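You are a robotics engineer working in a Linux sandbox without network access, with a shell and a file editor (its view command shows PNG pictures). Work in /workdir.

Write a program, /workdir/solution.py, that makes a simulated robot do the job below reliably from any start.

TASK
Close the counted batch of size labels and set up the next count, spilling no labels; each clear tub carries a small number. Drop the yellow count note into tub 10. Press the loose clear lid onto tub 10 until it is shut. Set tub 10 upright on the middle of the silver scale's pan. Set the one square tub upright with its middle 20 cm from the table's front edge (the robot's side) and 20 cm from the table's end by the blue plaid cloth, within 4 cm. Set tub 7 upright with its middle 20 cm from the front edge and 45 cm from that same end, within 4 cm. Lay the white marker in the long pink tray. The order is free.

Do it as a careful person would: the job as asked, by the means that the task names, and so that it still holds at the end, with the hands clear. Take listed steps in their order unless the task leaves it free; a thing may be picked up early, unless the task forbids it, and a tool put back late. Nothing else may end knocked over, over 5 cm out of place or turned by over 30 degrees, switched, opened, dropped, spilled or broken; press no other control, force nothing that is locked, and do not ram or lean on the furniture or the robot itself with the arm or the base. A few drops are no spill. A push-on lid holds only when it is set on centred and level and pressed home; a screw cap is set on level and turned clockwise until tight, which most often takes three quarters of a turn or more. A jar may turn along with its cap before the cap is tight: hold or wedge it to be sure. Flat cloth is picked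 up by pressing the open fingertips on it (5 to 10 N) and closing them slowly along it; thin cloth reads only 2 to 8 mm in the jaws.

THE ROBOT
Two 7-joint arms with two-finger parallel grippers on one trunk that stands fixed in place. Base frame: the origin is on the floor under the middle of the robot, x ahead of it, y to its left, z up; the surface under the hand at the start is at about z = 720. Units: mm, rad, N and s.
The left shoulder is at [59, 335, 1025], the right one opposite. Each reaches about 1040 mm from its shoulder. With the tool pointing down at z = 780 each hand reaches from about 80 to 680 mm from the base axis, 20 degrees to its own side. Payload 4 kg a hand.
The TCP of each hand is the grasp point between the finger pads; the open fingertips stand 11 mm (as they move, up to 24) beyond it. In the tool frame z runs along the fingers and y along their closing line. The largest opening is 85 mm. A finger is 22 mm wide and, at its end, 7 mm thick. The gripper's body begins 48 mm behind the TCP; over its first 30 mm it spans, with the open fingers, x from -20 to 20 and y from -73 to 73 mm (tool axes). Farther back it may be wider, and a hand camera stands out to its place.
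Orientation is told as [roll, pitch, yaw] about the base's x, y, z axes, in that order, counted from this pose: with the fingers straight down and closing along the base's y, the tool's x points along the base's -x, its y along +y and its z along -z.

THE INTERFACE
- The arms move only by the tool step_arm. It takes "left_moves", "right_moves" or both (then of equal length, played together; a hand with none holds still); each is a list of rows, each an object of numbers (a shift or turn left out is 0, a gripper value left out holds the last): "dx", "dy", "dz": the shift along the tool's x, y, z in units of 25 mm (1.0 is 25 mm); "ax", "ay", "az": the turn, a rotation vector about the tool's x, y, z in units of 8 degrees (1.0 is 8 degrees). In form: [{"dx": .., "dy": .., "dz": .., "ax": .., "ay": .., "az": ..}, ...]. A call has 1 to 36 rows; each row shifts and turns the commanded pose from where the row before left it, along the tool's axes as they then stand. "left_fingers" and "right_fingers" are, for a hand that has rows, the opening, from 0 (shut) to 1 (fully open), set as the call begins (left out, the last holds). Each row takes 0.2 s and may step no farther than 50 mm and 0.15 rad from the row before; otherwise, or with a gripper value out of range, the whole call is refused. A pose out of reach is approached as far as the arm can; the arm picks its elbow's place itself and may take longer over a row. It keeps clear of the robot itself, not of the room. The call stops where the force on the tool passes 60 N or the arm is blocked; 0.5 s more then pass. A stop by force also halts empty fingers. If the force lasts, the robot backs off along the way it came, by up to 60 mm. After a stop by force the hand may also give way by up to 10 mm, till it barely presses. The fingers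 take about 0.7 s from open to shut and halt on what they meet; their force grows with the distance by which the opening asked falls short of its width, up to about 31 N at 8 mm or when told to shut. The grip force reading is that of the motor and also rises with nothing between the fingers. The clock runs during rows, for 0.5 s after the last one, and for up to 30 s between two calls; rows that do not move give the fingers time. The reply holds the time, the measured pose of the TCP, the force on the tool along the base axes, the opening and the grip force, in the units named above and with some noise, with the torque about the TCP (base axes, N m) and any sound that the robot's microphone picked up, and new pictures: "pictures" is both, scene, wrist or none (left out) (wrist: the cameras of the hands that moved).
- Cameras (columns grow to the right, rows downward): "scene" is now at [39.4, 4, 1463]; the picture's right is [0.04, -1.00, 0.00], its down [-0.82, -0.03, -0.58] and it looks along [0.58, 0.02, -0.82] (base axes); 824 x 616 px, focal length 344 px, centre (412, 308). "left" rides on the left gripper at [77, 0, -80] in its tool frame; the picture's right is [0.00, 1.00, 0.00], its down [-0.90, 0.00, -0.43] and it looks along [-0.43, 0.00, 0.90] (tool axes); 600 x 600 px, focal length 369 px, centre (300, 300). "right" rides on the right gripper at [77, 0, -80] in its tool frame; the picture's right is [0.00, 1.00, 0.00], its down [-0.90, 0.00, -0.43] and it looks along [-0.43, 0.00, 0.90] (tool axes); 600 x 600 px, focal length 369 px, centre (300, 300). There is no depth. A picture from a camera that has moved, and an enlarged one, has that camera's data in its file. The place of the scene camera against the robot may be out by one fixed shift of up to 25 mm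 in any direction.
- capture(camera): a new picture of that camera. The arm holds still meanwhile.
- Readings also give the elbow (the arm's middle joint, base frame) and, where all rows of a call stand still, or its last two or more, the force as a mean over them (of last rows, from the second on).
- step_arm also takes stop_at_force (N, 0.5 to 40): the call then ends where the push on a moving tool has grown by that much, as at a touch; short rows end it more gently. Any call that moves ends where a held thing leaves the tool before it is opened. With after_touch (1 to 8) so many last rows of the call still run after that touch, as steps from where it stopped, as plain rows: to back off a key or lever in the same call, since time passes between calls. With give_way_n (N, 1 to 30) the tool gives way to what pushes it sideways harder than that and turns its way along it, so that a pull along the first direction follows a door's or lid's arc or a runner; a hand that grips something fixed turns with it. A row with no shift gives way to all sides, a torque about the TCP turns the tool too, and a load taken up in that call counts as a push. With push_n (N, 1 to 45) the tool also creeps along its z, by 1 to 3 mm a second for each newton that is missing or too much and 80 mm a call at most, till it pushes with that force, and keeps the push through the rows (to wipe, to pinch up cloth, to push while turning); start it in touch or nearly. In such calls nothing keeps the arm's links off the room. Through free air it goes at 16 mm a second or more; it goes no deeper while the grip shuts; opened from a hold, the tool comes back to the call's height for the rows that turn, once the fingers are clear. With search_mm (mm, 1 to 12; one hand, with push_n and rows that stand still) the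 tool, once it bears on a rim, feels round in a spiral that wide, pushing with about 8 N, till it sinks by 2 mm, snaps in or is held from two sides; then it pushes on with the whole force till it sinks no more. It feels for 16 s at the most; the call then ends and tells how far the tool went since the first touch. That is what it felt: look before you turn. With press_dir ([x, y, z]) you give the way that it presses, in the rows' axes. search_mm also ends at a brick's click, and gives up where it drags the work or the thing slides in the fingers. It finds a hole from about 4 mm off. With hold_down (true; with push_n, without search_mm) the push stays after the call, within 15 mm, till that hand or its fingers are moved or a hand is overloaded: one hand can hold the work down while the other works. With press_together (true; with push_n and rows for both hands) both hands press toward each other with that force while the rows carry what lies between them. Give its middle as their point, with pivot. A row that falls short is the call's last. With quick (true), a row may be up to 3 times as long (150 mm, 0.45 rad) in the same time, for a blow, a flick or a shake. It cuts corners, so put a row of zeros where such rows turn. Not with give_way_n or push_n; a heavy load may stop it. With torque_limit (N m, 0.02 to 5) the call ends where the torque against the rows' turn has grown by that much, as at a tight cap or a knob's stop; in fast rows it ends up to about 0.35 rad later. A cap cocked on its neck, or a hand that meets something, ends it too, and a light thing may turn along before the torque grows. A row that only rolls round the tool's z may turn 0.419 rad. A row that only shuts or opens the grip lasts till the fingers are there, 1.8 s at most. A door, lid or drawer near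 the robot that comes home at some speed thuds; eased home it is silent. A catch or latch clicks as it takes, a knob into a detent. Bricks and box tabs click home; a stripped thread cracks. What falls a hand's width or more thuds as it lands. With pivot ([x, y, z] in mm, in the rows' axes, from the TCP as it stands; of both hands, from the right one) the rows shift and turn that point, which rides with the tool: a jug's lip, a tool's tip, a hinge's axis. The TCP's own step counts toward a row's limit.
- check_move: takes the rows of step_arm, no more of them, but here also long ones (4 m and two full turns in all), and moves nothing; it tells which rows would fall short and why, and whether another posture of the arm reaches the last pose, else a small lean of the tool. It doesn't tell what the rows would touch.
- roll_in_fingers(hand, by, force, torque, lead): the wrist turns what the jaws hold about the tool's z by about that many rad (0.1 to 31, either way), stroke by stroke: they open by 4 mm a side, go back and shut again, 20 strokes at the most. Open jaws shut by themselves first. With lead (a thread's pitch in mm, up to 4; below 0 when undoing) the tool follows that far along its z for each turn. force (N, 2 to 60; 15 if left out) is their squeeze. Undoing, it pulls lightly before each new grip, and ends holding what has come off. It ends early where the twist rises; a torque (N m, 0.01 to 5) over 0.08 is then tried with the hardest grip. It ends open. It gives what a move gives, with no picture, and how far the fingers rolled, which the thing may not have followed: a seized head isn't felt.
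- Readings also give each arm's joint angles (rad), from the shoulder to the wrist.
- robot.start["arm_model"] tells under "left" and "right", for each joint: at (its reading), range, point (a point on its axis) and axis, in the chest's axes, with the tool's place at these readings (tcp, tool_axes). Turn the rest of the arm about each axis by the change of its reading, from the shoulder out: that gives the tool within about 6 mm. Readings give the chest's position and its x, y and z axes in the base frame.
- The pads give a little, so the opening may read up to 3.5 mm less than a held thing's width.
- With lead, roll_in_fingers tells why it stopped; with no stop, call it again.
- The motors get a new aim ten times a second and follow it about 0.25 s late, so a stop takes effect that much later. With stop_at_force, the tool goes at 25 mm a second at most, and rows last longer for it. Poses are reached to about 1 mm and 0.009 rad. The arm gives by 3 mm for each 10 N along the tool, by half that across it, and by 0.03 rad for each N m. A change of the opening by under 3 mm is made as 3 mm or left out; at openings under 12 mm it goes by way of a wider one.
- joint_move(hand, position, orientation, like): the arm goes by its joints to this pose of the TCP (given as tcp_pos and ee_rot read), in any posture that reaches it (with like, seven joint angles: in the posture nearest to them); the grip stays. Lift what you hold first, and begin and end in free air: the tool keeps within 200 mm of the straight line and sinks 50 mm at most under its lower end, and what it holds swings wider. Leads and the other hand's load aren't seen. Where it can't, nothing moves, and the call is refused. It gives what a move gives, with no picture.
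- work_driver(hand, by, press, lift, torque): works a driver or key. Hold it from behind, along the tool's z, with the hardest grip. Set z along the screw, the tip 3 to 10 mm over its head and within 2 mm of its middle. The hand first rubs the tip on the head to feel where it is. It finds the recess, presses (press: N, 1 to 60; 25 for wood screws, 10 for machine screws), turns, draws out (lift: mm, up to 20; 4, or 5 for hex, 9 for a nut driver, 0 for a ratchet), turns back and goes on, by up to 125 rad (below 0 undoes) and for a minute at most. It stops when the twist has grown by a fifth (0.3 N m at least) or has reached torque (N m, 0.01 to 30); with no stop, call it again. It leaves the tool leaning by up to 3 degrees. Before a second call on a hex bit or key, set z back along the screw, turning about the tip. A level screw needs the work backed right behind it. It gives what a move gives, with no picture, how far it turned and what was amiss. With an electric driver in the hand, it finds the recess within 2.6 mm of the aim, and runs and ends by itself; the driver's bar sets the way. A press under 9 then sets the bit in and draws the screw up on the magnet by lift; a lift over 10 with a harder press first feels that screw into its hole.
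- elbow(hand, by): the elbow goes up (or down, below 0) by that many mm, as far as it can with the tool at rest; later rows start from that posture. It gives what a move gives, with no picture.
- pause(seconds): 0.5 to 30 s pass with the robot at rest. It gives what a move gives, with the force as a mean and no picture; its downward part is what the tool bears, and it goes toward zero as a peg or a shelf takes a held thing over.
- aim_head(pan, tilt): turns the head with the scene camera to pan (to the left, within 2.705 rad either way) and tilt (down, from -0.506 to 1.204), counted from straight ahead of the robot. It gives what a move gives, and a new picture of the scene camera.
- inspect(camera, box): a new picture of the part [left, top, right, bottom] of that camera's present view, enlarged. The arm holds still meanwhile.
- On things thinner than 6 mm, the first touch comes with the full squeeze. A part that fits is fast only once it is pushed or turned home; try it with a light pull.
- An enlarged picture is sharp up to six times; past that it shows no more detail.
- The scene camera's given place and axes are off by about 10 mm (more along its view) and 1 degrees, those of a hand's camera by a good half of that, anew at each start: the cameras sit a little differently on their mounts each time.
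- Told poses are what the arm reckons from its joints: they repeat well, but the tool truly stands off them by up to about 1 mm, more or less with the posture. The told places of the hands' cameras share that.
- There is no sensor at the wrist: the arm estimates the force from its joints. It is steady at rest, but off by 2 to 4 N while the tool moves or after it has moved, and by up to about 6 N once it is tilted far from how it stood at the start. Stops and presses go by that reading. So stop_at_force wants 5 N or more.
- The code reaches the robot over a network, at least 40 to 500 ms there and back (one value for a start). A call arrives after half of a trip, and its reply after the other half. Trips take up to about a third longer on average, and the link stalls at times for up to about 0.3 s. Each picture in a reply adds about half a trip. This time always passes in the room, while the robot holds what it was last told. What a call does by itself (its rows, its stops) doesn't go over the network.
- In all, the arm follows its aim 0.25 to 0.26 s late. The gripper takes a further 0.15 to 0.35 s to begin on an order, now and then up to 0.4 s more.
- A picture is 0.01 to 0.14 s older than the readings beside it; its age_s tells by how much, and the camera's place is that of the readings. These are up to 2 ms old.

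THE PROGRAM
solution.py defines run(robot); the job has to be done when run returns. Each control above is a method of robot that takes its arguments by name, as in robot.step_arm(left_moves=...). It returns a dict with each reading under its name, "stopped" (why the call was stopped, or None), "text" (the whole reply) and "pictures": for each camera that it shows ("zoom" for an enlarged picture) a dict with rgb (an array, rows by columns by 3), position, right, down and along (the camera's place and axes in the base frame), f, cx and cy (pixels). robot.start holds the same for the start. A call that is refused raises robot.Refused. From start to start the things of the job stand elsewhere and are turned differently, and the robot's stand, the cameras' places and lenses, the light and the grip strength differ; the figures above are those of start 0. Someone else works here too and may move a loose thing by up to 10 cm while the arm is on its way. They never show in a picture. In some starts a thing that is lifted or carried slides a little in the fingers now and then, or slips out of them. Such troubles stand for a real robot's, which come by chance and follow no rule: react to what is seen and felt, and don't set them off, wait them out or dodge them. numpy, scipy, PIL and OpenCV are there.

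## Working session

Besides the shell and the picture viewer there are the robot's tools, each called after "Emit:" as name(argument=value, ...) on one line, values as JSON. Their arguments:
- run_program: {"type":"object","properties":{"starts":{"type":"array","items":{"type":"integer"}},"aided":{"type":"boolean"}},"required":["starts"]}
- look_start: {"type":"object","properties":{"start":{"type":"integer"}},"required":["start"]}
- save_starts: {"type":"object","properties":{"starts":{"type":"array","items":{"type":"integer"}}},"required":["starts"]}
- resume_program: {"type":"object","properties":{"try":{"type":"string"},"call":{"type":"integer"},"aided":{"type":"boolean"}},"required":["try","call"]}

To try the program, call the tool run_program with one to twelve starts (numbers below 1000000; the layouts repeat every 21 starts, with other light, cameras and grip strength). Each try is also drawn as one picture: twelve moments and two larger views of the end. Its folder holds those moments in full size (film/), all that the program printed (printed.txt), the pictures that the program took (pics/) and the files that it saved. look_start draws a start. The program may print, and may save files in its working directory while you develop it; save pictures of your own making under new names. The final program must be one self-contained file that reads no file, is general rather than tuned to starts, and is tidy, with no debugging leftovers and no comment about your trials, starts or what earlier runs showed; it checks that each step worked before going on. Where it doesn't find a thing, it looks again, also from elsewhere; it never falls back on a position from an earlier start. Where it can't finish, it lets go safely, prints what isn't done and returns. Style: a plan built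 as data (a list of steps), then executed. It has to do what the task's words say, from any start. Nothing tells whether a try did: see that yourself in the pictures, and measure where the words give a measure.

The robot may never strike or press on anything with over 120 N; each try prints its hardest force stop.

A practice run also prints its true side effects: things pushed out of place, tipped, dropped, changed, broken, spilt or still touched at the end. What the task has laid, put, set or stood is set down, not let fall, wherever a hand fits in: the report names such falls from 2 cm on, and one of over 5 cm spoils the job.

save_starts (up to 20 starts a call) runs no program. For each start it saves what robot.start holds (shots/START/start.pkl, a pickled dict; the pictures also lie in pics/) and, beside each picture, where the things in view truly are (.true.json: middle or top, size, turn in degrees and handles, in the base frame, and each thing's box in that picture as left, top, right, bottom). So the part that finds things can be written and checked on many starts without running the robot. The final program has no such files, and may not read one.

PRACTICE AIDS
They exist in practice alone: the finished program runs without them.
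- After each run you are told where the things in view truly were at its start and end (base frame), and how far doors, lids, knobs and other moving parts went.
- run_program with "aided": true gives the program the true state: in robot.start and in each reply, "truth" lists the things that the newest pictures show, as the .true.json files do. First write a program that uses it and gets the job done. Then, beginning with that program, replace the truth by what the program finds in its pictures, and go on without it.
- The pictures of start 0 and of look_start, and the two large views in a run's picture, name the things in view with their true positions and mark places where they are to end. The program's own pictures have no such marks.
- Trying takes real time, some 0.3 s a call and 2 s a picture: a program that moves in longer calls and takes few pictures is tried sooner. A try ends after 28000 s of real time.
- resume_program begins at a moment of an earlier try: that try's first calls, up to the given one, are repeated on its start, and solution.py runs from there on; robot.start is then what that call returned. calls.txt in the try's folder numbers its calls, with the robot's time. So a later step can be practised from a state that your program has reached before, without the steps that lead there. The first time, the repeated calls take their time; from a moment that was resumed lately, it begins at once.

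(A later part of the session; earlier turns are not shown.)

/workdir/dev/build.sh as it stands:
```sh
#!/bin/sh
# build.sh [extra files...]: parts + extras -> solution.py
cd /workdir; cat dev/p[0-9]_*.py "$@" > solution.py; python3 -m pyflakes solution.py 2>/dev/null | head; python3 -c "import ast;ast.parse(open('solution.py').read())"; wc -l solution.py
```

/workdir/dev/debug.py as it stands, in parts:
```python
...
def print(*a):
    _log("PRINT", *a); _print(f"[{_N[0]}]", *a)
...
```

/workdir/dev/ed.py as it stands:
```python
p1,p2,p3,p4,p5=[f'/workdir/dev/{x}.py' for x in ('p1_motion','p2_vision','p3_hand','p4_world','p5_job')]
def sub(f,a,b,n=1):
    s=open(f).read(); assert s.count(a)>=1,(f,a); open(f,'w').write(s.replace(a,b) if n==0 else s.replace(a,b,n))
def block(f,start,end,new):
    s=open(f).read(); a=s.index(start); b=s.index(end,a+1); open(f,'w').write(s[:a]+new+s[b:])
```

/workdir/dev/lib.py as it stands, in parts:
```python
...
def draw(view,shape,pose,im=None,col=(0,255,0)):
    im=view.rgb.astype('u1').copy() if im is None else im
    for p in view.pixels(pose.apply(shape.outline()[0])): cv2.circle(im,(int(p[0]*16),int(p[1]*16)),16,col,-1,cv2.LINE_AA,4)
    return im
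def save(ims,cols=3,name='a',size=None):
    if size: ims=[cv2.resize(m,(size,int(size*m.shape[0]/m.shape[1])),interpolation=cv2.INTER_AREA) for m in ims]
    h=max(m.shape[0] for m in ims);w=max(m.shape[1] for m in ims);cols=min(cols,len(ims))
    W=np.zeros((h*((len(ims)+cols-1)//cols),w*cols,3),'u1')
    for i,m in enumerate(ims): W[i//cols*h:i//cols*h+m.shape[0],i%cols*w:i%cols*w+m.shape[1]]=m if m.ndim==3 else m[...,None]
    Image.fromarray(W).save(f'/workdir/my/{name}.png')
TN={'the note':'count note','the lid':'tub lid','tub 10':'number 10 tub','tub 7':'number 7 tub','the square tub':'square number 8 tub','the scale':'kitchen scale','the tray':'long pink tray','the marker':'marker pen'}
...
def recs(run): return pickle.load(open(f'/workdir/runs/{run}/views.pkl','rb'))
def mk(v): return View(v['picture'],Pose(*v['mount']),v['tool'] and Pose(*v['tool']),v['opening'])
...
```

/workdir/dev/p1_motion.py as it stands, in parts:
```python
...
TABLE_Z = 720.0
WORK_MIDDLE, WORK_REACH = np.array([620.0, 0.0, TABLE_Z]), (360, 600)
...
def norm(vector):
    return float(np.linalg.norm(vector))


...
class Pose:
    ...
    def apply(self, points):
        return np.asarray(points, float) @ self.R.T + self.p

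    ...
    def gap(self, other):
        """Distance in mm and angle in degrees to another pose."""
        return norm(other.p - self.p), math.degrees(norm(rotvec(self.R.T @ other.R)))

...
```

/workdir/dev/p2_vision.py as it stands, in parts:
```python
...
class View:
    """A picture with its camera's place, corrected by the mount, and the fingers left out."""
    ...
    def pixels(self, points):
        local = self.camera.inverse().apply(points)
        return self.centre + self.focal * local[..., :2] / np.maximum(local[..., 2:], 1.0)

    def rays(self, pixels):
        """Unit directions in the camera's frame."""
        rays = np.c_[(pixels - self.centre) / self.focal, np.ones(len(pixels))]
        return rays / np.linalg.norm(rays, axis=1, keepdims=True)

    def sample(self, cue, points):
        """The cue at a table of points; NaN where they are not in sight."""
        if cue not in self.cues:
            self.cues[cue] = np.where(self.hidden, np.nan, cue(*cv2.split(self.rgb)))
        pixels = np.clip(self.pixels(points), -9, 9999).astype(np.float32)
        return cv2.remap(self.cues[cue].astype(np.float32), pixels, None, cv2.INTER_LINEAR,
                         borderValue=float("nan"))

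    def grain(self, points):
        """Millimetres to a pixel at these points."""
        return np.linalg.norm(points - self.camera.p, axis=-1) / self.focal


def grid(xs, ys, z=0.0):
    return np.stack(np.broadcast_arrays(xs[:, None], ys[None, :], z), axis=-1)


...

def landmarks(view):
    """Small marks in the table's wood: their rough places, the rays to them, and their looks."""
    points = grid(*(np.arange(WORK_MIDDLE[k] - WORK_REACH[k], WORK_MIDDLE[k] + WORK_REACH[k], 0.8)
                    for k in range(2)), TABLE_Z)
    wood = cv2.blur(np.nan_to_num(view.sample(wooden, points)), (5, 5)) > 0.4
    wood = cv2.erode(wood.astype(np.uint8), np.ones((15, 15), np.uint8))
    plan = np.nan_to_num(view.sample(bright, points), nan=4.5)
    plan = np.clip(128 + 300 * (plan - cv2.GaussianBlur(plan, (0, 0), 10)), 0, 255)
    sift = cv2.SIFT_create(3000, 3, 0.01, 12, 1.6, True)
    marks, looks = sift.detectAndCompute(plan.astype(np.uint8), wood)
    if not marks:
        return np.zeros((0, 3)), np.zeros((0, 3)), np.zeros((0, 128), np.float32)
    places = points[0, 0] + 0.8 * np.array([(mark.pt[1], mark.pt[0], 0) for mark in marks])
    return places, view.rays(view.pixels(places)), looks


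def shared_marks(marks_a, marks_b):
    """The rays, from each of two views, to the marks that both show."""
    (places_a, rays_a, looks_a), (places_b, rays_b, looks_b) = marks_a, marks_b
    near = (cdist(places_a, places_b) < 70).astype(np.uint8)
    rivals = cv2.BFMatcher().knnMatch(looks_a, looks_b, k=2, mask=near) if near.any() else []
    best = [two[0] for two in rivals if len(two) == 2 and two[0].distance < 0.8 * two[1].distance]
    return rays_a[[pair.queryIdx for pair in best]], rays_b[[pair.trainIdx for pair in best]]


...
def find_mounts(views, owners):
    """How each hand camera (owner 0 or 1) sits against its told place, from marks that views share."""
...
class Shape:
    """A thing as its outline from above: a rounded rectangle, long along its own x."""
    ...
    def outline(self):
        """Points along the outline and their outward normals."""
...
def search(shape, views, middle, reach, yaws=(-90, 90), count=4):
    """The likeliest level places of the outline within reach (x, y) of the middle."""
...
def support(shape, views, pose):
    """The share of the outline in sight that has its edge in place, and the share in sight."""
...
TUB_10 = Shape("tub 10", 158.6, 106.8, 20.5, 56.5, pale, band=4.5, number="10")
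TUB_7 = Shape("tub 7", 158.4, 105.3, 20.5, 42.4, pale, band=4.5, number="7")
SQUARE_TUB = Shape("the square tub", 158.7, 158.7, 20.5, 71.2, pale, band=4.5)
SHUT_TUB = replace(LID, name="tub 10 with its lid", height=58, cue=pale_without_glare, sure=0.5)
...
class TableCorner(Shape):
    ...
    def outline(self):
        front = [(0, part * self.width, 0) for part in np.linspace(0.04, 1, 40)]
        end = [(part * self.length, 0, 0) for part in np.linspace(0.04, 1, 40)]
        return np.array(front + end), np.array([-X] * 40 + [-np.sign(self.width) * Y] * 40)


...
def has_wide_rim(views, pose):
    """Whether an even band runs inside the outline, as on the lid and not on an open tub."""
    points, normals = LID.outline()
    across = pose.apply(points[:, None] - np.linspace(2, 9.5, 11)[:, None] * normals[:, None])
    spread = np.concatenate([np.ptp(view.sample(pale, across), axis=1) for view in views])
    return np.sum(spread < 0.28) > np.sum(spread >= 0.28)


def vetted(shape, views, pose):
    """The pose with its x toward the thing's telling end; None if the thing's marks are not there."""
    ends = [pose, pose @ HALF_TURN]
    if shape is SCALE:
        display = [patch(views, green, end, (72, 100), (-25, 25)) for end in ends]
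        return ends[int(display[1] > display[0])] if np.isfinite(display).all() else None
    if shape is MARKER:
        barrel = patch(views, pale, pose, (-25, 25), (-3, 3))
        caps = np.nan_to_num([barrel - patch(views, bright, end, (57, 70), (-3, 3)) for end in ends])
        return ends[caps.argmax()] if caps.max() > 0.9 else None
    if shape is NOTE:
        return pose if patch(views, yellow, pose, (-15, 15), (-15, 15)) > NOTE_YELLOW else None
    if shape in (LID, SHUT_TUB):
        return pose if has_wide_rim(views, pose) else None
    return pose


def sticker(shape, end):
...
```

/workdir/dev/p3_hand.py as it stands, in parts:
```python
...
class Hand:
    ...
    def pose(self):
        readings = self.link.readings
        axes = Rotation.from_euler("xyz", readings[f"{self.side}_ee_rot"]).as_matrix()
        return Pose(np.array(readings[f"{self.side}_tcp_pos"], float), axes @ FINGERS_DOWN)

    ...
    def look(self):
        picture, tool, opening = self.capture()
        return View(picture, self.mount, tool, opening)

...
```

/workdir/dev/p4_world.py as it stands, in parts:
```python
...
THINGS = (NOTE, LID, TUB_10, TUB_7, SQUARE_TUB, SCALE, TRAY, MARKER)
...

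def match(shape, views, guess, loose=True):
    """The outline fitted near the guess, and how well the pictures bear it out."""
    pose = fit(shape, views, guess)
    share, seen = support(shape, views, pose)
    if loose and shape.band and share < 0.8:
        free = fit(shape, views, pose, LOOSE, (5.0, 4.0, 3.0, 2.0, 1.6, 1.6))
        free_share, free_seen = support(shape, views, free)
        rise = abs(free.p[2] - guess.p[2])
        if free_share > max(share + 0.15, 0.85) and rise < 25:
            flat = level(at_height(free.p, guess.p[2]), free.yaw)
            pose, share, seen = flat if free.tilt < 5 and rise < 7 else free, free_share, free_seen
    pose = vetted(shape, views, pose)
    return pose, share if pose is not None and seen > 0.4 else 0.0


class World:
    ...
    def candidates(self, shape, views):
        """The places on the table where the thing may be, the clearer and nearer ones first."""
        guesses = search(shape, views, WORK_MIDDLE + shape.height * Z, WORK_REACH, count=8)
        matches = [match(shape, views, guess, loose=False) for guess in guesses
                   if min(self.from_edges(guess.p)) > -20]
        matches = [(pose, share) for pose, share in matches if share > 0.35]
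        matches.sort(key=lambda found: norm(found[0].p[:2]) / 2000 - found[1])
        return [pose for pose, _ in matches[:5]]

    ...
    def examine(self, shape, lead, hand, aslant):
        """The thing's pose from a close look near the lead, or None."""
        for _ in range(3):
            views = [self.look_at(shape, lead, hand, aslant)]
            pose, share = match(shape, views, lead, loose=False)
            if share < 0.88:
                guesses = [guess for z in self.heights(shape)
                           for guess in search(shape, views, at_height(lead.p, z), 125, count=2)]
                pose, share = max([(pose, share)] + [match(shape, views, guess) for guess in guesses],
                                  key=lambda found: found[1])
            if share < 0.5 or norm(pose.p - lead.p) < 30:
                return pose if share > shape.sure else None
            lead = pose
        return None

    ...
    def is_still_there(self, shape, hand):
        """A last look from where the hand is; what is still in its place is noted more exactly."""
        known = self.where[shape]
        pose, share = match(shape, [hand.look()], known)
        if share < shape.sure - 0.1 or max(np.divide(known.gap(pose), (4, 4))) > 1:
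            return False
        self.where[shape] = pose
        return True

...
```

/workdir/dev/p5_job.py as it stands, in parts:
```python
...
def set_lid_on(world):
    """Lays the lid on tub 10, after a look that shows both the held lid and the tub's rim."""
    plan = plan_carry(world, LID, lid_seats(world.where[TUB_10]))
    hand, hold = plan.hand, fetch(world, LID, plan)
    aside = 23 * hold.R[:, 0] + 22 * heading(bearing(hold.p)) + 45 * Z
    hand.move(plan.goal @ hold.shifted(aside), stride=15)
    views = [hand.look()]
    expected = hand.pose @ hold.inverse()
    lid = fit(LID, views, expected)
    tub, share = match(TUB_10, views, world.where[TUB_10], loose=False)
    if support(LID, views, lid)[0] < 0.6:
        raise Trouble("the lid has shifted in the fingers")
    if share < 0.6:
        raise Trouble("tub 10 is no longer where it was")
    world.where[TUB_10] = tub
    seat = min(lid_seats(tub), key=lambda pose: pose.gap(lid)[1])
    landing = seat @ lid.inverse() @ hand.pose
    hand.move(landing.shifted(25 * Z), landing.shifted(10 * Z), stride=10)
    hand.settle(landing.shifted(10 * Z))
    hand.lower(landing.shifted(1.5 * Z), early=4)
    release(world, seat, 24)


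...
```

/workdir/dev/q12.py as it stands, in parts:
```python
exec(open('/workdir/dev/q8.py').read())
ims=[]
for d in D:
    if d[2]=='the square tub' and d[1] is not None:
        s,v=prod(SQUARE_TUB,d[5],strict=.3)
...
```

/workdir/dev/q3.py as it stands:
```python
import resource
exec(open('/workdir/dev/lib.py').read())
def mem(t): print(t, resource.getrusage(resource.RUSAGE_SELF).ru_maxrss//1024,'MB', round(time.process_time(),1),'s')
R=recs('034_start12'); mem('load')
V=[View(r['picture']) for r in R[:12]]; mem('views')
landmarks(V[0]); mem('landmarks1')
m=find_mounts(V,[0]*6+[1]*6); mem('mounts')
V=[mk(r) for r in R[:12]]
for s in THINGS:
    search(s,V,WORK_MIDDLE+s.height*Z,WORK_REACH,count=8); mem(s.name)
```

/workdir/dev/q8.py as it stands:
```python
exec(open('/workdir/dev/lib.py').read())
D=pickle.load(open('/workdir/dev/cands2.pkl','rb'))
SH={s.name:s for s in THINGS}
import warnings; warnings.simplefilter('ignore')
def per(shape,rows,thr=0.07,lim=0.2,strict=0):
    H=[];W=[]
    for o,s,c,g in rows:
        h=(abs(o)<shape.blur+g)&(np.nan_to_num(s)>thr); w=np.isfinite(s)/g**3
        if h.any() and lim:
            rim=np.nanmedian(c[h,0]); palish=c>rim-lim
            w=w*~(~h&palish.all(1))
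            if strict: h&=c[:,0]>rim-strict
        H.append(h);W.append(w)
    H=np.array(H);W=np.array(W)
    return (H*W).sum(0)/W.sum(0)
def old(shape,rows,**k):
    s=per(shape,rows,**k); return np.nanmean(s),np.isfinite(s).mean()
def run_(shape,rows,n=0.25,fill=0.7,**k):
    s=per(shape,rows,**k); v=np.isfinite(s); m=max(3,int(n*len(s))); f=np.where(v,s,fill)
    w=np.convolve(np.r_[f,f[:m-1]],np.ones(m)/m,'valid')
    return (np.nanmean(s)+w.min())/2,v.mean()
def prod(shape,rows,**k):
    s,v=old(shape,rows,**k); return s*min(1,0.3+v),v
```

View /workdir/my/a.png

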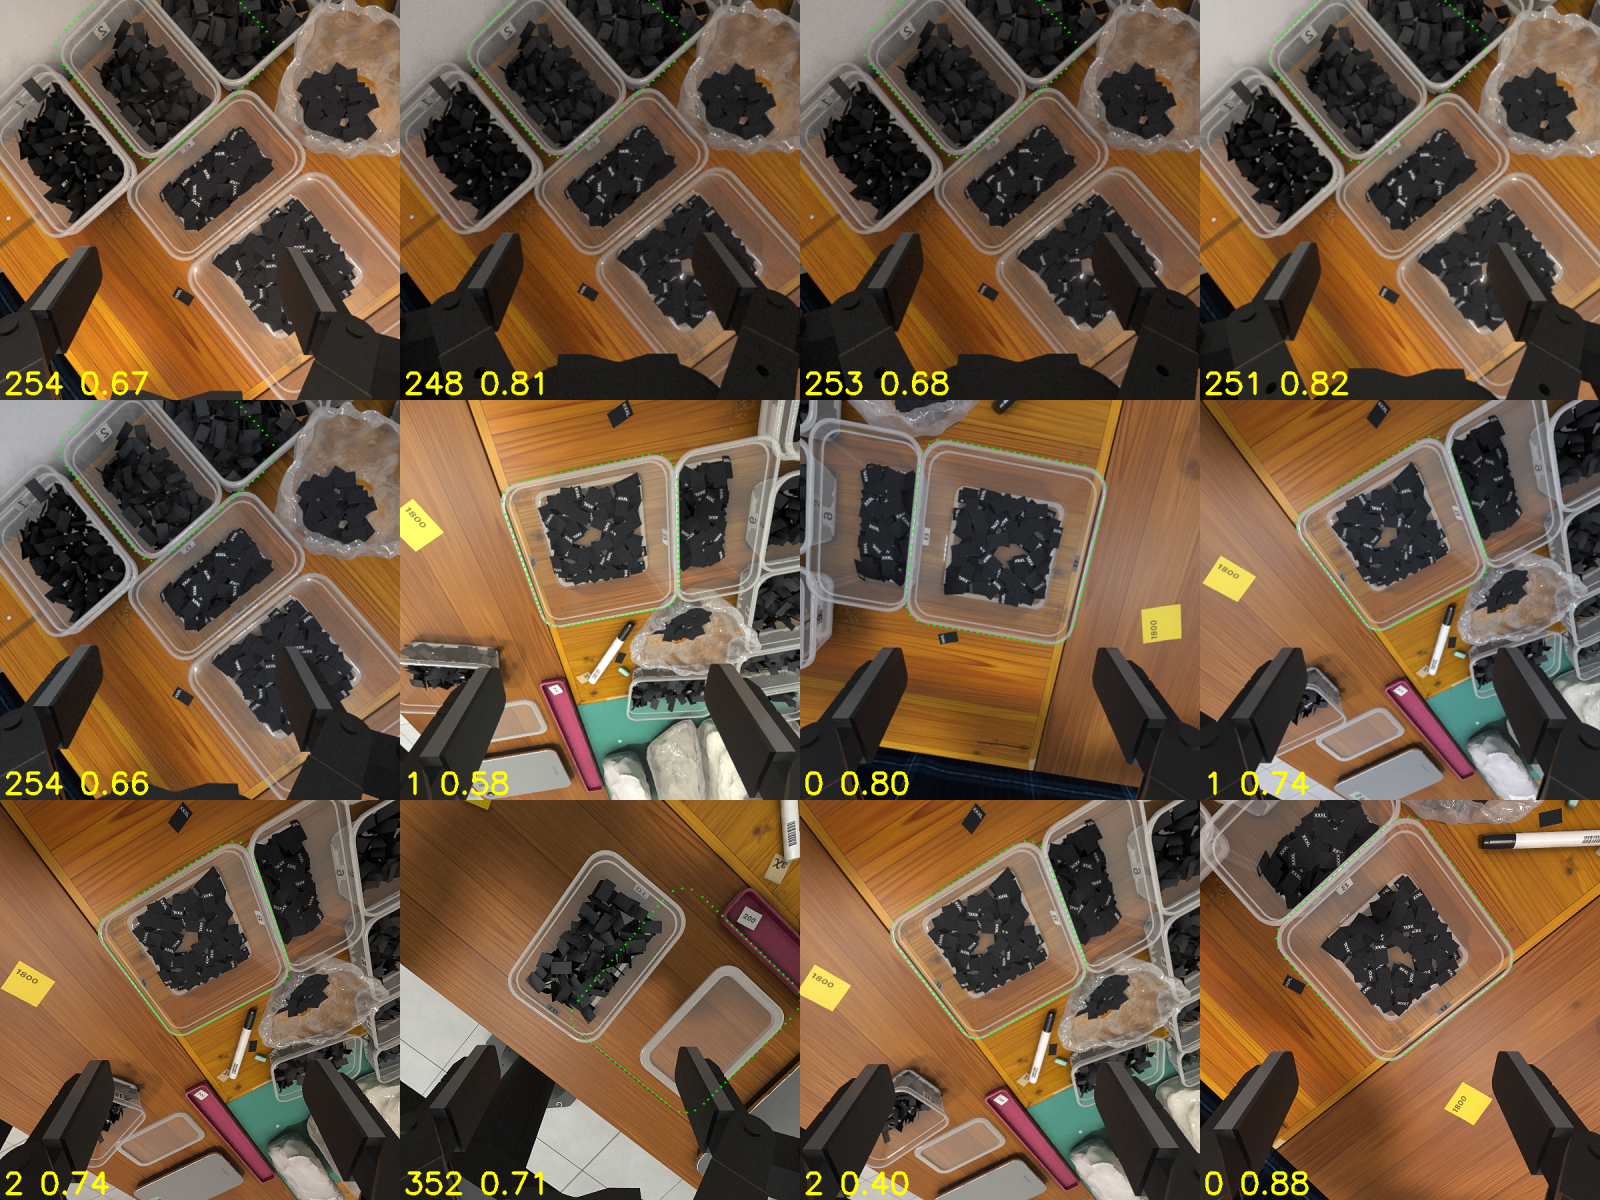

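```bash
cd /workdir && cat > dev/q13.py <<'E'
exec(open('/workdir/dev/q8.py').read())
def even(rows,lim,q=50):
    H=[];W=[]
    for o,s,c,g in rows:
        b=c[:,0]; H.append(b>np.nanpercentile(b,q)-lim if np.isfinite(b).any() else np.zeros(len(b),bool)); W.append(np.isfinite(b)/g**3)
    H=np.array(H);W=np.array(W); return np.nanmean((H*W).sum(0)/W.sum(0))
for lim,q in ((.25,50),(.35,50),(.35,75),(.45,75)):
  print('== lim',lim,q)
  for name in ('the square tub','tub 7','tub 10'):
    sh=replace(SH[name],blur=1.3) if name[0:3]=='the' else SH[name]
    for close in (0,1):
        A=[(prod(sh,d[5],lim=0),even(d[5],lim,q),d) for d in D if d[2]==name and (d[1] is not None)==close]
        A=[a for a in A if a[0][1]>0.4]
        t=[a for a in A if a[2][4]<4]; f=[a for a in A if a[2][4]>12 and a[1]>.88]
        print(f"{name[:10]:10} {'close' if close else 'surv '} even",np.round(sorted(a[1] for a in t)[:3],2),'share',np.round(sorted(a[0][0] for a in t)[:3],2),' false passing',len(f),np.round(sorted((a[0][0] for a in f),reverse=True)[:8],2))
E
python3 dev/q13.py
```

```text
== lim 0.25 50
the square surv  even [1. 1. 1.] share [0.68 0.72 0.72]  false passing 6 [0.66 0.65 0.58 0.45 0.45 0.44]
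the square close even [0.76 0.76 0.76] share [0.77 0.78 0.78]  false passing 4 [0.66 0.64 0.64 0.62]
tub 7      surv  even [1. 1. 1.] share [0.89 0.92 0.92]  false passing 12 [0.8  0.75 0.75 0.71 0.69 0.67 0.61 0.6 ]
tub 7      close even [1. 1. 1.] share [0.94 0.96 0.96]  false passing 7 [0.9  0.86 0.78 0.69 0.59 0.59 0.56]
tub 10     surv  even [0.97 0.98 0.98] share [0.87 0.89 0.92]  false passing 4 [0.74 0.71 0.56 0.53]
tub 10     close even [1. 1. 1.] share [0.96 0.97 0.99]  false passing 21 [0.97 0.91 0.89 0.88 0.88 0.88 0.86 0.85]
== lim 0.35 50
the square surv  even [1. 1. 1.] share [0.68 0.72 0.72]  false passing 10 [0.69 0.68 0.68 0.66 0.65 0.62 0.58 0.45]
the square close even [0.76 0.77 0.78] share [0.77 0.78 0.78]  false passing 5 [0.66 0.64 0.64 0.62 0.48]
tub 7      surv  even [1. 1. 1.] share [0.89 0.92 0.92]  false passing 19 [0.8  0.79 0.76 0.75 0.75 0.71 0.7  0.69]
tub 7      close even [1. 1. 1.] share [0.94 0.96 0.96]  false passing 16 [0.95 0.92 0.92 0.9  0.86 0.78 0.72 0.69]
tub 10     surv  even [0.99 0.99 1.  ] share [0.87 0.89 0.92]  false passing 9 [0.77 0.74 0.71 0.57 0.56 0.53 0.53 0.51]
tub 10     close even [1. 1. 1.] share [0.96 0.97 0.99]  false passing 25 [0.97 0.91 0.89 0.88 0.88 0.88 0.86 0.85]
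== lim 0.35 75
the square surv  even [1. 1. 1.] share [0.68 0.72 0.72]  false passing 0 []
the square close even [0.76 0.77 0.78] share [0.77 0.78 0.78]  false passing 4 [0.66 0.64 0.64 0.62]
tub 7      surv  even [1. 1. 1.] share [0.89 0.92 0.92]  false passing 4 [0.68 0.6  0.56 0.56]
tub 7      close even [1. 1. 1.] share [0.94 0.96 0.96]  false passing 6 [0.9  0.86 0.78 0.59 0.59 0.56]
tub 10     surv  even [0.98 0.98 0.99] share [0.87 0.89 0.92]  false passing 3 [0.77 0.71 0.56]
tub 10     close even [1. 1. 1.] share [0.96 0.97 0.99]  false passing 21 [0.97 0.91 0.89 0.88 0.88 0.88 0.86 0.85]
== lim 0.45 75
the square surv  even [1. 1. 1.] share [0.68 0.72 0.72]  false passing 1 [0.69]
the square close even [0.77 0.78 0.78] share [0.77 0.78 0.78]  false passing 5 [0.66 0.64 0.64 0.62 0.61]
tub 7      surv  even [1. 1. 1.] share [0.89 0.92 0.92]  false passing 9 [0.71 0.69 0.68 0.67 0.62 0.6  0.6  0.56]
tub 7      close even [1. 1. 1.] share [0.94 0.96 0.96]  false passing 14 [0.95 0.92 0.92 0.9  0.89 0.86 0.78 0.61]
tub 10     surv  even [1. 1. 1.] share [0.87 0.89 0.92]  false passing 4 [0.86 0.77 0.71 0.56]
tub 10     close even [1. 1. 1.] share [0.96 0.97 0.99]  false passing 23 [0.97 0.91 0.89 0.88 0.88 0.88 0.86 0.85]
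```

```bash
cd /workdir && cat > dev/e.py <<'E'
exec(open('/workdir/dev/ed.py').read())
sub(p2,'''SQUARE_TUB = Shape("the square tub", 158.7, 158.7, 20.5, 71.2, pale, band=4.5)''','''SQUARE_TUB = Shape("the square tub", 158.7, 158.7, 20.5, 71.2, pale, band=4.5, blur=1.3)''')
sub(p2,'''def vetted(shape, views, pose):''','''def has_whole_rim(shape, views, pose):
    """Whether the rim is pale all the way round, not pieced together from other things' rims."""
    points, normals = shape.outline()
    across = pose.apply(points[:, None] - np.array([0.5, 2, 3.5])[:, None] * normals[:, None])
    balance = 0.0
    for view in views:
        rim = view.sample(pale, across).max(axis=1)
        rim = rim[np.isfinite(rim)]
        if len(rim):
            balance += np.sum((rim > np.percentile(rim, 75) - 0.35) - 0.9) / view.grain(pose.p) ** 3
    return balance > 0


def vetted(shape, views, pose):''')
sub(p2,'''        return pose if has_wide_rim(views, pose) else None
''','''        return pose if has_wide_rim(views, pose) else None
    if shape in (SQUARE_TUB, TUB_7):
        return pose if has_whole_rim(shape, views, pose) else None
''')
sub(p4,'''    return pose, share if pose is not None and seen > 0.4 else 0.0''','''    return pose, share * min(1.0, seen + 0.4) if pose is not None and seen > 0.35 else 0.0''')
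sub(p4,'''        matches.sort(key=lambda found: norm(found[0].p[:2]) / 2000 - found[1])''','''        matches.sort(key=lambda found: max(norm(found[0].p[:2]), 850) / 1500 - found[1])''')
block(p2,'def landmarks(view):','def shared_marks','''def landmarks(view):
    """Small marks in the table's wood: their rough places, the rays to them, and their looks."""
    cell = 0.8
    table = grid(*(WORK_MIDDLE[k] + np.arange(-WORK_REACH[k], WORK_REACH[k], 10) for k in (0, 1)),
                 TABLE_Z)
    shown = table[(np.nan_to_num(view.sample(wooden, table)) > 0.4) & (view.grain(table) < 1.5)]
    marks = ()
    if len(shown) > 50:
        points = grid(*(np.arange(shown[:, k].min(), shown[:, k].max() + 10, cell) for k in (0, 1)),
                      TABLE_Z)
        wood = cv2.blur(np.nan_to_num(view.sample(wooden, points)), (5, 5)) > 0.4
        wood = cv2.erode(wood.astype(np.uint8), np.ones((15, 15), np.uint8))
        plan = np.nan_to_num(view.sample(bright, points), nan=4.5)
        plan = np.clip(128 + 300 * (plan - cv2.GaussianBlur(plan, (0, 0), 10)), 0, 255)
        sift = cv2.SIFT_create(3000, 3, 0.01, 12, 1.6, True)
        marks, looks = sift.detectAndCompute(plan.astype(np.uint8), wood)
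    if not marks:
        return np.zeros((0, 3)), np.zeros((0, 3)), np.zeros((0, 128), np.float32)
    places = points[0, 0] + cell * np.array([(mark.pt[1], mark.pt[0], 0) for mark in marks])
    return places, view.rays(view.pixels(places)), looks


''')
E
python3 dev/e.py; python3 dev/q3.py | head -4; cat > dev/q14.py <<'E'
exec(open('/workdir/dev/lib.py').read())
runs=sorted(os.path.basename(os.path.dirname(f)) for f in glob.glob('/workdir/runs/03[34]_*/views.pkl'))[int(sys.argv[1])::2]
_ls=least_squares; inl=[]
def least_squares(f,x,**k):
    r=_ls(f,x,**k); inl.append(int(np.sum(np.all(abs(f(r.x).reshape(2,-1))<1.2,axis=0)))); return r
for run in runs:
    R=recs(run); T={}
    for r in R[:12]: T.update(r['truth'])
    m=find_mounts([View(r['picture']) for r in R[:12]],[0]*6+[1]*6)
    dm=[m[k].gap(Pose(*R[6*k]['mount'])) for k in (0,1)]
    V=[View(r['picture'],m[i//6],Pose(*r['tool']),r['opening']) for i,r in enumerate(R[:12])]
    n=T['count note']['centre']; c=np.array([n[0]-210,n[1]+240,720.]); out=[]
    for shape in THINGS:
        gs=[g for g in search(shape,V,WORK_MIDDLE+shape.height*Z,WORK_REACH,count=8) if g.p[0]>c[0]-20 and g.p[1]<c[1]+20]
        M=[match(shape,V,g,loose=False) for g in gs]; M=[(p,s-(max(norm(p.p[:2]),850)-850)/1500) for p,s in M if s>.35]
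        t=np.array(T[TN[shape.name]]['centre'])
        tr=[(s,norm((p.p-t)[:2])) for p,s in M if norm((p.p-t)[:2])<15]; fa=[s for p,s in M if norm((p.p-t)[:2])>=15]
        out.append(f"{shape.name[-6:]} {tr[0][0] if tr else 0:.2f}/{max(fa+[0]):.2f} e{tr[0][1] if tr else 99:.1f}")
    print(run[4:],inl[-1],np.round(dm,1).ravel(),' '.join(out),flush=True)
E
python3 dev/q14.py 0 > /tmp/o0 & python3 dev/q14.py 1 > /tmp/o1; wait; cat /tmp/o0 /tmp/o1
```

```text
load 116 MB 0.5 s
views 171 MB 0.6 s
landmarks1 255 MB 0.8 s
mounts 366 MB 5.3 s
start1 877 [0.3 0.  0.7 0. ] e note 1.00/0.00 e0.4 he lid 0.99/0.56 e0.5 tub 10 0.94/0.72 e0.5 tub 7 0.92/0.00 e0.3 re tub 0.69/0.66 e0.8  scale 1.00/0.50 e1.2 e tray 0.98/0.73 e0.3 marker 0.94/0.00 e12.0
start2 576 [0.6 0.1 0.5 0. ] e note 1.00/0.00 e0.2 he lid 1.00/0.60 e1.3 tub 10 0.90/0.53 e1.1 tub 7 0.98/0.59 e0.8 re tub 0.73/0.71 e2.0  scale 1.00/0.56 e1.3 e tray 0.99/0.74 e1.5 marker 0.97/0.00 e12.8
start5 1301 [0.3 0.  0.8 0.1] e note 1.00/0.37 e1.1 he lid 0.99/0.54 e1.3 tub 10 0.98/0.90 e1.5 tub 7 0.95/0.00 e1.4 re tub 0.74/0.62 e0.8  scale 1.00/0.50 e1.5 e tray 1.00/0.80 e1.7 marker 0.97/0.00 e11.0Traceback (most recent call last):
  File "/workdir/dev/q14.py", line 16, in <module>
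    t=np.array(T[TN[shape.name]]['centre'])
               ~^^^^^^^^^^^^^^^^
KeyError: 'tub lid'
Traceback (most recent call last):
  File "/workdir/dev/q14.py", line 16, in <module>
    t=np.array(T[TN[shape.name]]['centre'])
               ~^^^^^^^^^^^^^^^^
KeyError: 'tub lid'
```

```bash
cd /workdir && cat > dev/q15.py <<'E'
exec(open('/workdir/dev/lib.py').read())
ims=[]
for run in ('033_start1','033_start2','033_start5'):
    R=recs(run); V=[mk(r) for r in R[:12]]; shape=SQUARE_TUB
    for g in search(shape,V,WORK_MIDDLE+shape.height*Z,WORK_REACH,count=8):
        p,s=match(shape,V,g,loose=False)
        if s>.5:
            print(run,p.p,round(p.yaw),round(s,2),support(shape,V,p))
            v=max(V,key=lambda v:support(shape,[v],p)[1]/v.grain(p.p)**3); ims.append(draw(v,shape,p))
save(ims,4,'a',400)
E
python3 dev/q15.py
```

```text
033_start1 [749.58 256.71 791.2 ] -90 0.68 (0.6759257993547574, 1.0)
033_start1 [903.87 253.32 791.2 ] -91 0.74 (0.8484386327054533, 0.4673913043478261)
033_start2 [748.14 205.79 791.2 ] -90 0.73 (0.7291580191389274, 1.0)
033_start2 [903.26 201.14 791.2 ] 90 0.76 (0.8771981717724792, 0.4673913043478261)
033_start5 [749.34 156.4  791.2 ] -90 0.71 (0.709890388032593, 1.0)
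```

View /workdir/my/a.png

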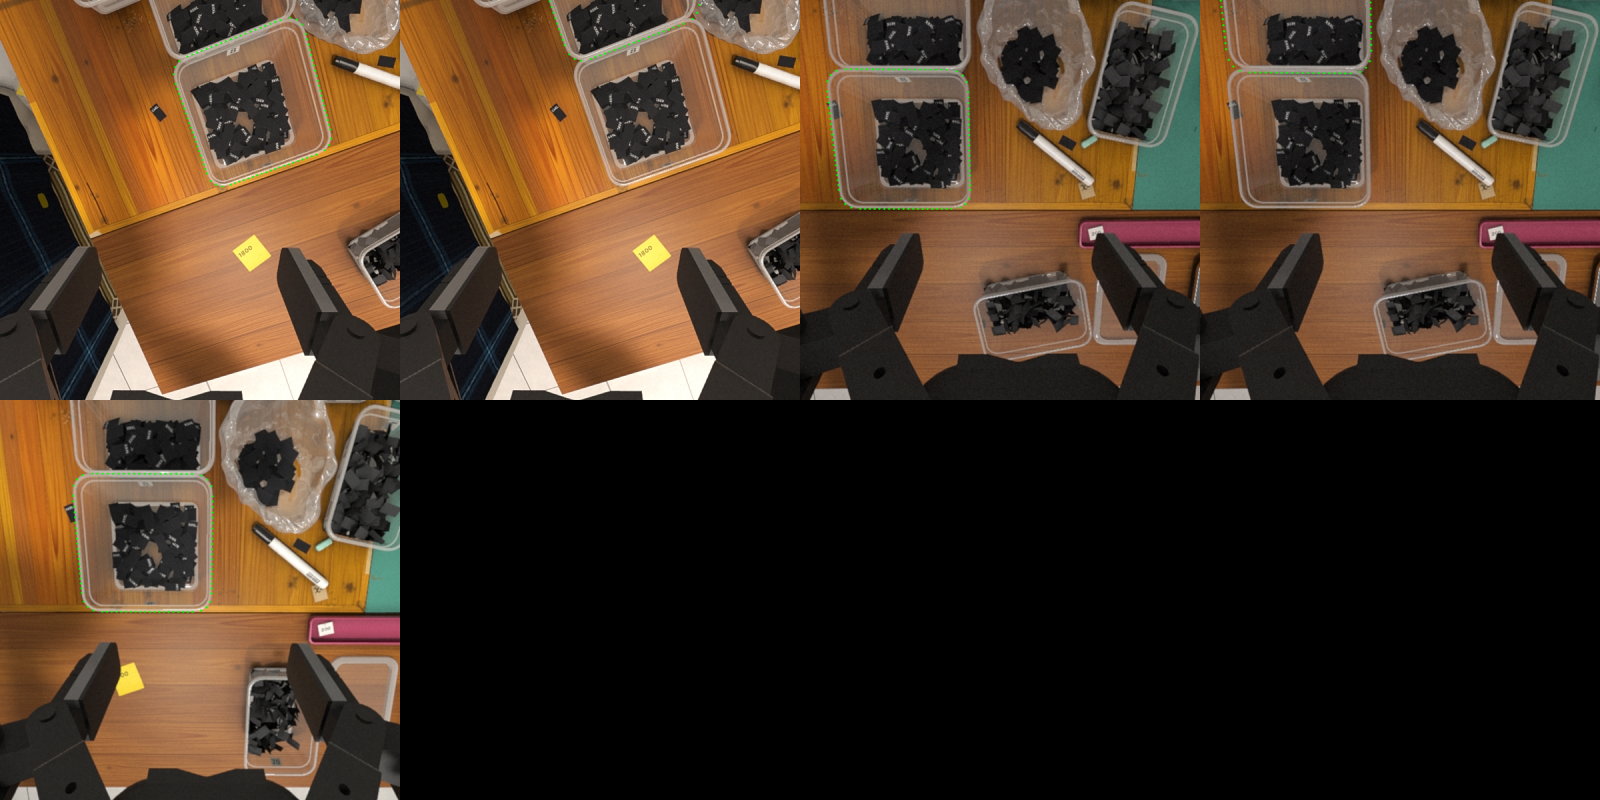

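```bash
cd /workdir && cat > dev/e.py <<'E'
exec(open('/workdir/dev/ed.py').read())
sub(p4,'''def match(shape, views, guess, loose=True):
    """The outline fitted near the guess, and how well the pictures bear it out."""''','''def match(shape, views, guess, in_sight=0.75, loose=False):
    """The outline fitted near the guess, and how well the pictures bear it out.

    in_sight is the part of it that ought to be seen; a loose one may also lean or lie higher."""''')
sub(p4,'''    return pose, share * min(1.0, seen + 0.4) if pose is not None and seen > 0.35 else 0.0''','''    return pose, 0.0 if pose is None else share * min(1.0, seen / in_sight)''')
sub(p4,'match(shape, views, guess, loose=False) for guess in guesses','match(shape, views, guess, in_sight=1.0) for guess in guesses')
sub(p4,'pose, share = match(shape, views, lead, loose=False)','pose, share = match(shape, views, lead)')
sub(p4,'''                pose, share = max([(pose, share)] + [match(shape, views, guess) for guess in guesses],
                                  key=lambda found: found[1])''','''                others = [match(shape, views, guess, loose=True) for guess in guesses]
                pose, share = max([(pose, share), *others], key=lambda found: found[1])''')
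sub(p4,'match(shape, [hand.look()], known)','match(shape, [hand.look()], known, in_sight=0.45, loose=True)')
sub(p5,'match(TUB_10, views, world.where[TUB_10], loose=False)','match(TUB_10, views, world.where[TUB_10], in_sight=0.45)')
sub(p2,'pale, band=4.5, blur=1.3)','pale, band=4.5, sure=0.64, blur=1.3)')
E
python3 dev/e.py; cat > dev/q14.py <<'E'
exec(open('/workdir/dev/lib.py').read())
runs=sorted(os.path.basename(os.path.dirname(f)) for f in glob.glob('/workdir/runs/03[34]_*/views.pkl'))[int(sys.argv[1])::2]
P0={'the note':(490,260),'the lid':(450,-120),'tub 7':(778,-84),'the square tub':(700,206),'the scale':(420,-300),'the tray':(575,-235),'the marker':(677,-1)}
for run in runs:
    R=recs(run); T={}
    for r in R[:12]: T.update(r['truth'])
    V=[mk(r) for r in R[:12]]
    n=T['count note']['centre']; c=np.array([n[0]-210,n[1]+240,720.]); out=[]
    for shape in THINGS:
        gs=[g for g in search(shape,V,WORK_MIDDLE+shape.height*Z,WORK_REACH,count=8) if g.p[0]>c[0]-20 and g.p[1]<c[1]+20]
        M=[match(shape,V,g,in_sight=1.) for g in gs]; M=[(p,s-(max(norm(p.p[:2]),850)-850)/1500) for p,s in M if s>.35]
        t=np.r_[np.array(P0[shape.name])+c[:2]-(280,500),0] if shape.name in P0 else np.array(T[TN[shape.name]]['centre'])
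        tr=[(s,norm((p.p-t)[:2])) for p,s in M if norm((p.p-t)[:2])<15]; fa=[s for p,s in M if norm((p.p-t)[:2])>=15]
        out.append(f"{shape.name[-4:]} {tr[0][0] if tr else 0:.2f}/{max(fa+[0]):.2f}")
    print(run[4:],' '.join(out),flush=True)
E
python3 dev/q14.py 0 > /tmp/o0 & python3 dev/q14.py 1 > /tmp/o1; wait; cat /tmp/o0 /tmp/o1; grep -h "fit" runs/033_*/log.txt | grep ERR | awk '{for(i=1;i<=NF;i++) if($i=="v" && $(i+1)<0.6 && $(i-1)>0.75) print}' | cut -c1-110 | head -20
```

```text
start1 note 1.00/0.00  lid 0.98/0.55 b 10 0.94/0.59 ub 7 0.87/0.00  tub 0.68/0.34 cale 1.00/0.53 tray 0.98/0.73 rker 0.95/0.00
start2 note 0.98/0.00  lid 1.00/0.60 b 10 0.87/0.52 ub 7 0.98/0.60  tub 0.73/0.36 cale 1.00/0.56 tray 1.00/0.75 rker 0.97/0.00
start5 note 0.99/0.37  lid 0.99/0.54 b 10 0.98/0.55 ub 7 0.86/0.00  tub 0.71/0.00 cale 1.00/0.50 tray 1.00/0.75 rker 0.97/0.00
start12 note 1.00/0.41  lid 1.00/0.56 b 10 0.96/0.59 ub 7 0.95/0.69  tub 0.84/0.00 cale 1.00/0.60 tray 1.00/0.75 rker 0.96/0.00
start14 note 1.00/0.00  lid 1.00/0.55 b 10 0.95/0.56 ub 7 0.80/0.34  tub 0.72/0.00 cale 0.98/0.51 tray 0.99/0.76 rker 0.98/0.00
start18 note 0.96/0.41  lid 1.00/0.55 b 10 1.00/0.67 ub 7 0.90/0.00  tub 0.70/0.33 cale 0.99/0.51 tray 0.93/0.75 rker 0.95/0.00
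start29 note 1.00/0.00  lid 0.99/0.57 b 10 0.93/0.60 ub 7 0.63/0.00  tub 0.92/0.00 cale 0.99/0.52 tray 1.00/0.75 rker 0.98/0.89
start17 note 0.78/0.00  lid 1.00/0.57 b 10 0.93/0.71 ub 7 0.89/0.60  tub 0.72/0.39 cale 1.00/0.53 tray 0.98/0.73 rker 0.90/0.32
start4 note 0.86/0.00  lid 0.99/0.54 b 10 0.95/0.57 ub 7 0.94/0.62  tub 0.70/0.00 cale 1.00/0.49 tray 0.99/0.74 rker 0.89/0.00
start6 note 0.99/0.00  lid 1.00/0.54 b 10 0.96/0.50 ub 7 0.93/0.75  tub 0.70/0.38 cale 0.99/0.52 tray 0.93/0.75 rker 0.98/0.00
start13 note 0.97/0.37  lid 0.99/0.56 b 10 0.95/0.58 ub 7 0.85/0.60  tub 0.69/0.00 cale 1.00/0.51 tray 0.99/0.74 rker 0.94/0.86
start16 note 0.94/0.00  lid 1.00/0.52 b 10 0.92/0.52 ub 7 0.98/0.34  tub 0.70/0.00 cale 1.00/0.53 tray 0.99/0.75 rker 0.97/0.00
start20 note 0.97/0.41  lid 1.00/0.55 b 10 0.89/0.52 ub 7 0.89/0.67  tub 0.68/0.00 cale 1.00/0.52 tray 0.97/0.76 rker 0.97/0.00
[102]    fit tub 10 [439.5  91.3 776.5] yaw 84.5 tilt 0.0 s 0.95 v 0.50 ERR [-0.5  0.3] -0.5 truez 749.0 tilt 
[102]    fit the lid [466.  110.6 824.5] yaw 84.9 tilt 0.4 s 1.00 v 0.31 ERR [ 1.  -0.4] 0.9 truez 823.0 tilt 
[102]    fit tub 10 [501.5  42.9 776.5] yaw -78.3 tilt 0.0 s 1.00 v 0.58 ERR [-0.5 -0.1] -0.3 truez 749.0 tilt
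[102]    fit the lid [472.4  60.7 824.5] yaw -78.8 tilt 0.1 s 1.00 v 0.42 ERR [-1.6 -1.3] -0.8 truez 823.0 til
[190]    fit the square tub [1000.5  324.   789.2] yaw 89.9 tilt 0.0 s 0.87 v 0.41 ERR [250.5 118. ] -0.1 true
[237]    fit the square tub [1000.5  324.2  789.2] yaw 90.0 tilt 0.0 s 0.85 v 0.42 ERR [250.5 118.2] -0.0 true
[102]    fit tub 10 [572.5   4.8 776.5] yaw 1.1 tilt 0.0 s 1.00 v 0.50 ERR [ 0.5 -0.2] 0.1 truez 749.0 tilt 0
[102]    fit the lid [549.4 -20.1 824.6] yaw 0.1 tilt 0.6 s 1.00 v 0.29 ERR [ 1.4 -1.1] -0.9 truez 823.0 tilt 
[101]    fit tub 10 [499.  -30.1 776.5] yaw -0.9 tilt 0.0 s 0.98 v 0.54 ERR [-0.  -0.1] 0.1 truez 749.0 tilt 0
[101]    fit the lid [521.8 -54.3 824.8] yaw -0.6 tilt 0.1 s 1.00 v 0.31 ERR [-0.2 -1.3] 0.4 truez 823.0 tilt 
[188]    fit the square tub [1001.4  275.4  789.2] yaw -89.9 tilt 0.0 s 0.82 v 0.43 ERR [251.4 119.4] 0.1 true
[233]    fit the square tub [1001.4  275.4  789.2] yaw -89.9 tilt 0.0 s 0.82 v 0.43 ERR [251.4 119.4] 0.1 true
[372]    fit the square tub [1001.3  275.1  789.2] yaw -89.9 tilt 0.0 s 0.83 v 0.45 ERR [251.3 119.1] 0.1 true
[102]    fit tub 10 [471.3  56.8 776.5] yaw 21.9 tilt 0.0 s 0.97 v 0.44 ERR [0.3 0.8] -1.1 truez 749.0 tilt 0
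[102]    fit the lid [502.1  44.3 823.8] yaw 22.9 tilt 0.3 s 0.95 v 0.24 ERR [0.1 0.3] -0.1 truez 819.0 tilt 4
[191]    fit the square tub [1001.4  325.6  789.2] yaw 90.0 tilt 0.0 s 0.78 v 0.45 ERR [252.4 118.6] -0.0 true
[191]    fit the square tub [1001.6  325.1  788.7] yaw 90.1 tilt 1.0 s 0.85 v 0.45 ERR [252.6 118.1] 0.1 truez
```

```bash
cd /workdir && sed -i '/^TRIES=3; ROUNDS=2$/d' dev/debug.py && dev/build.sh dev/debug.py
```

```text
1533 solution.py
```

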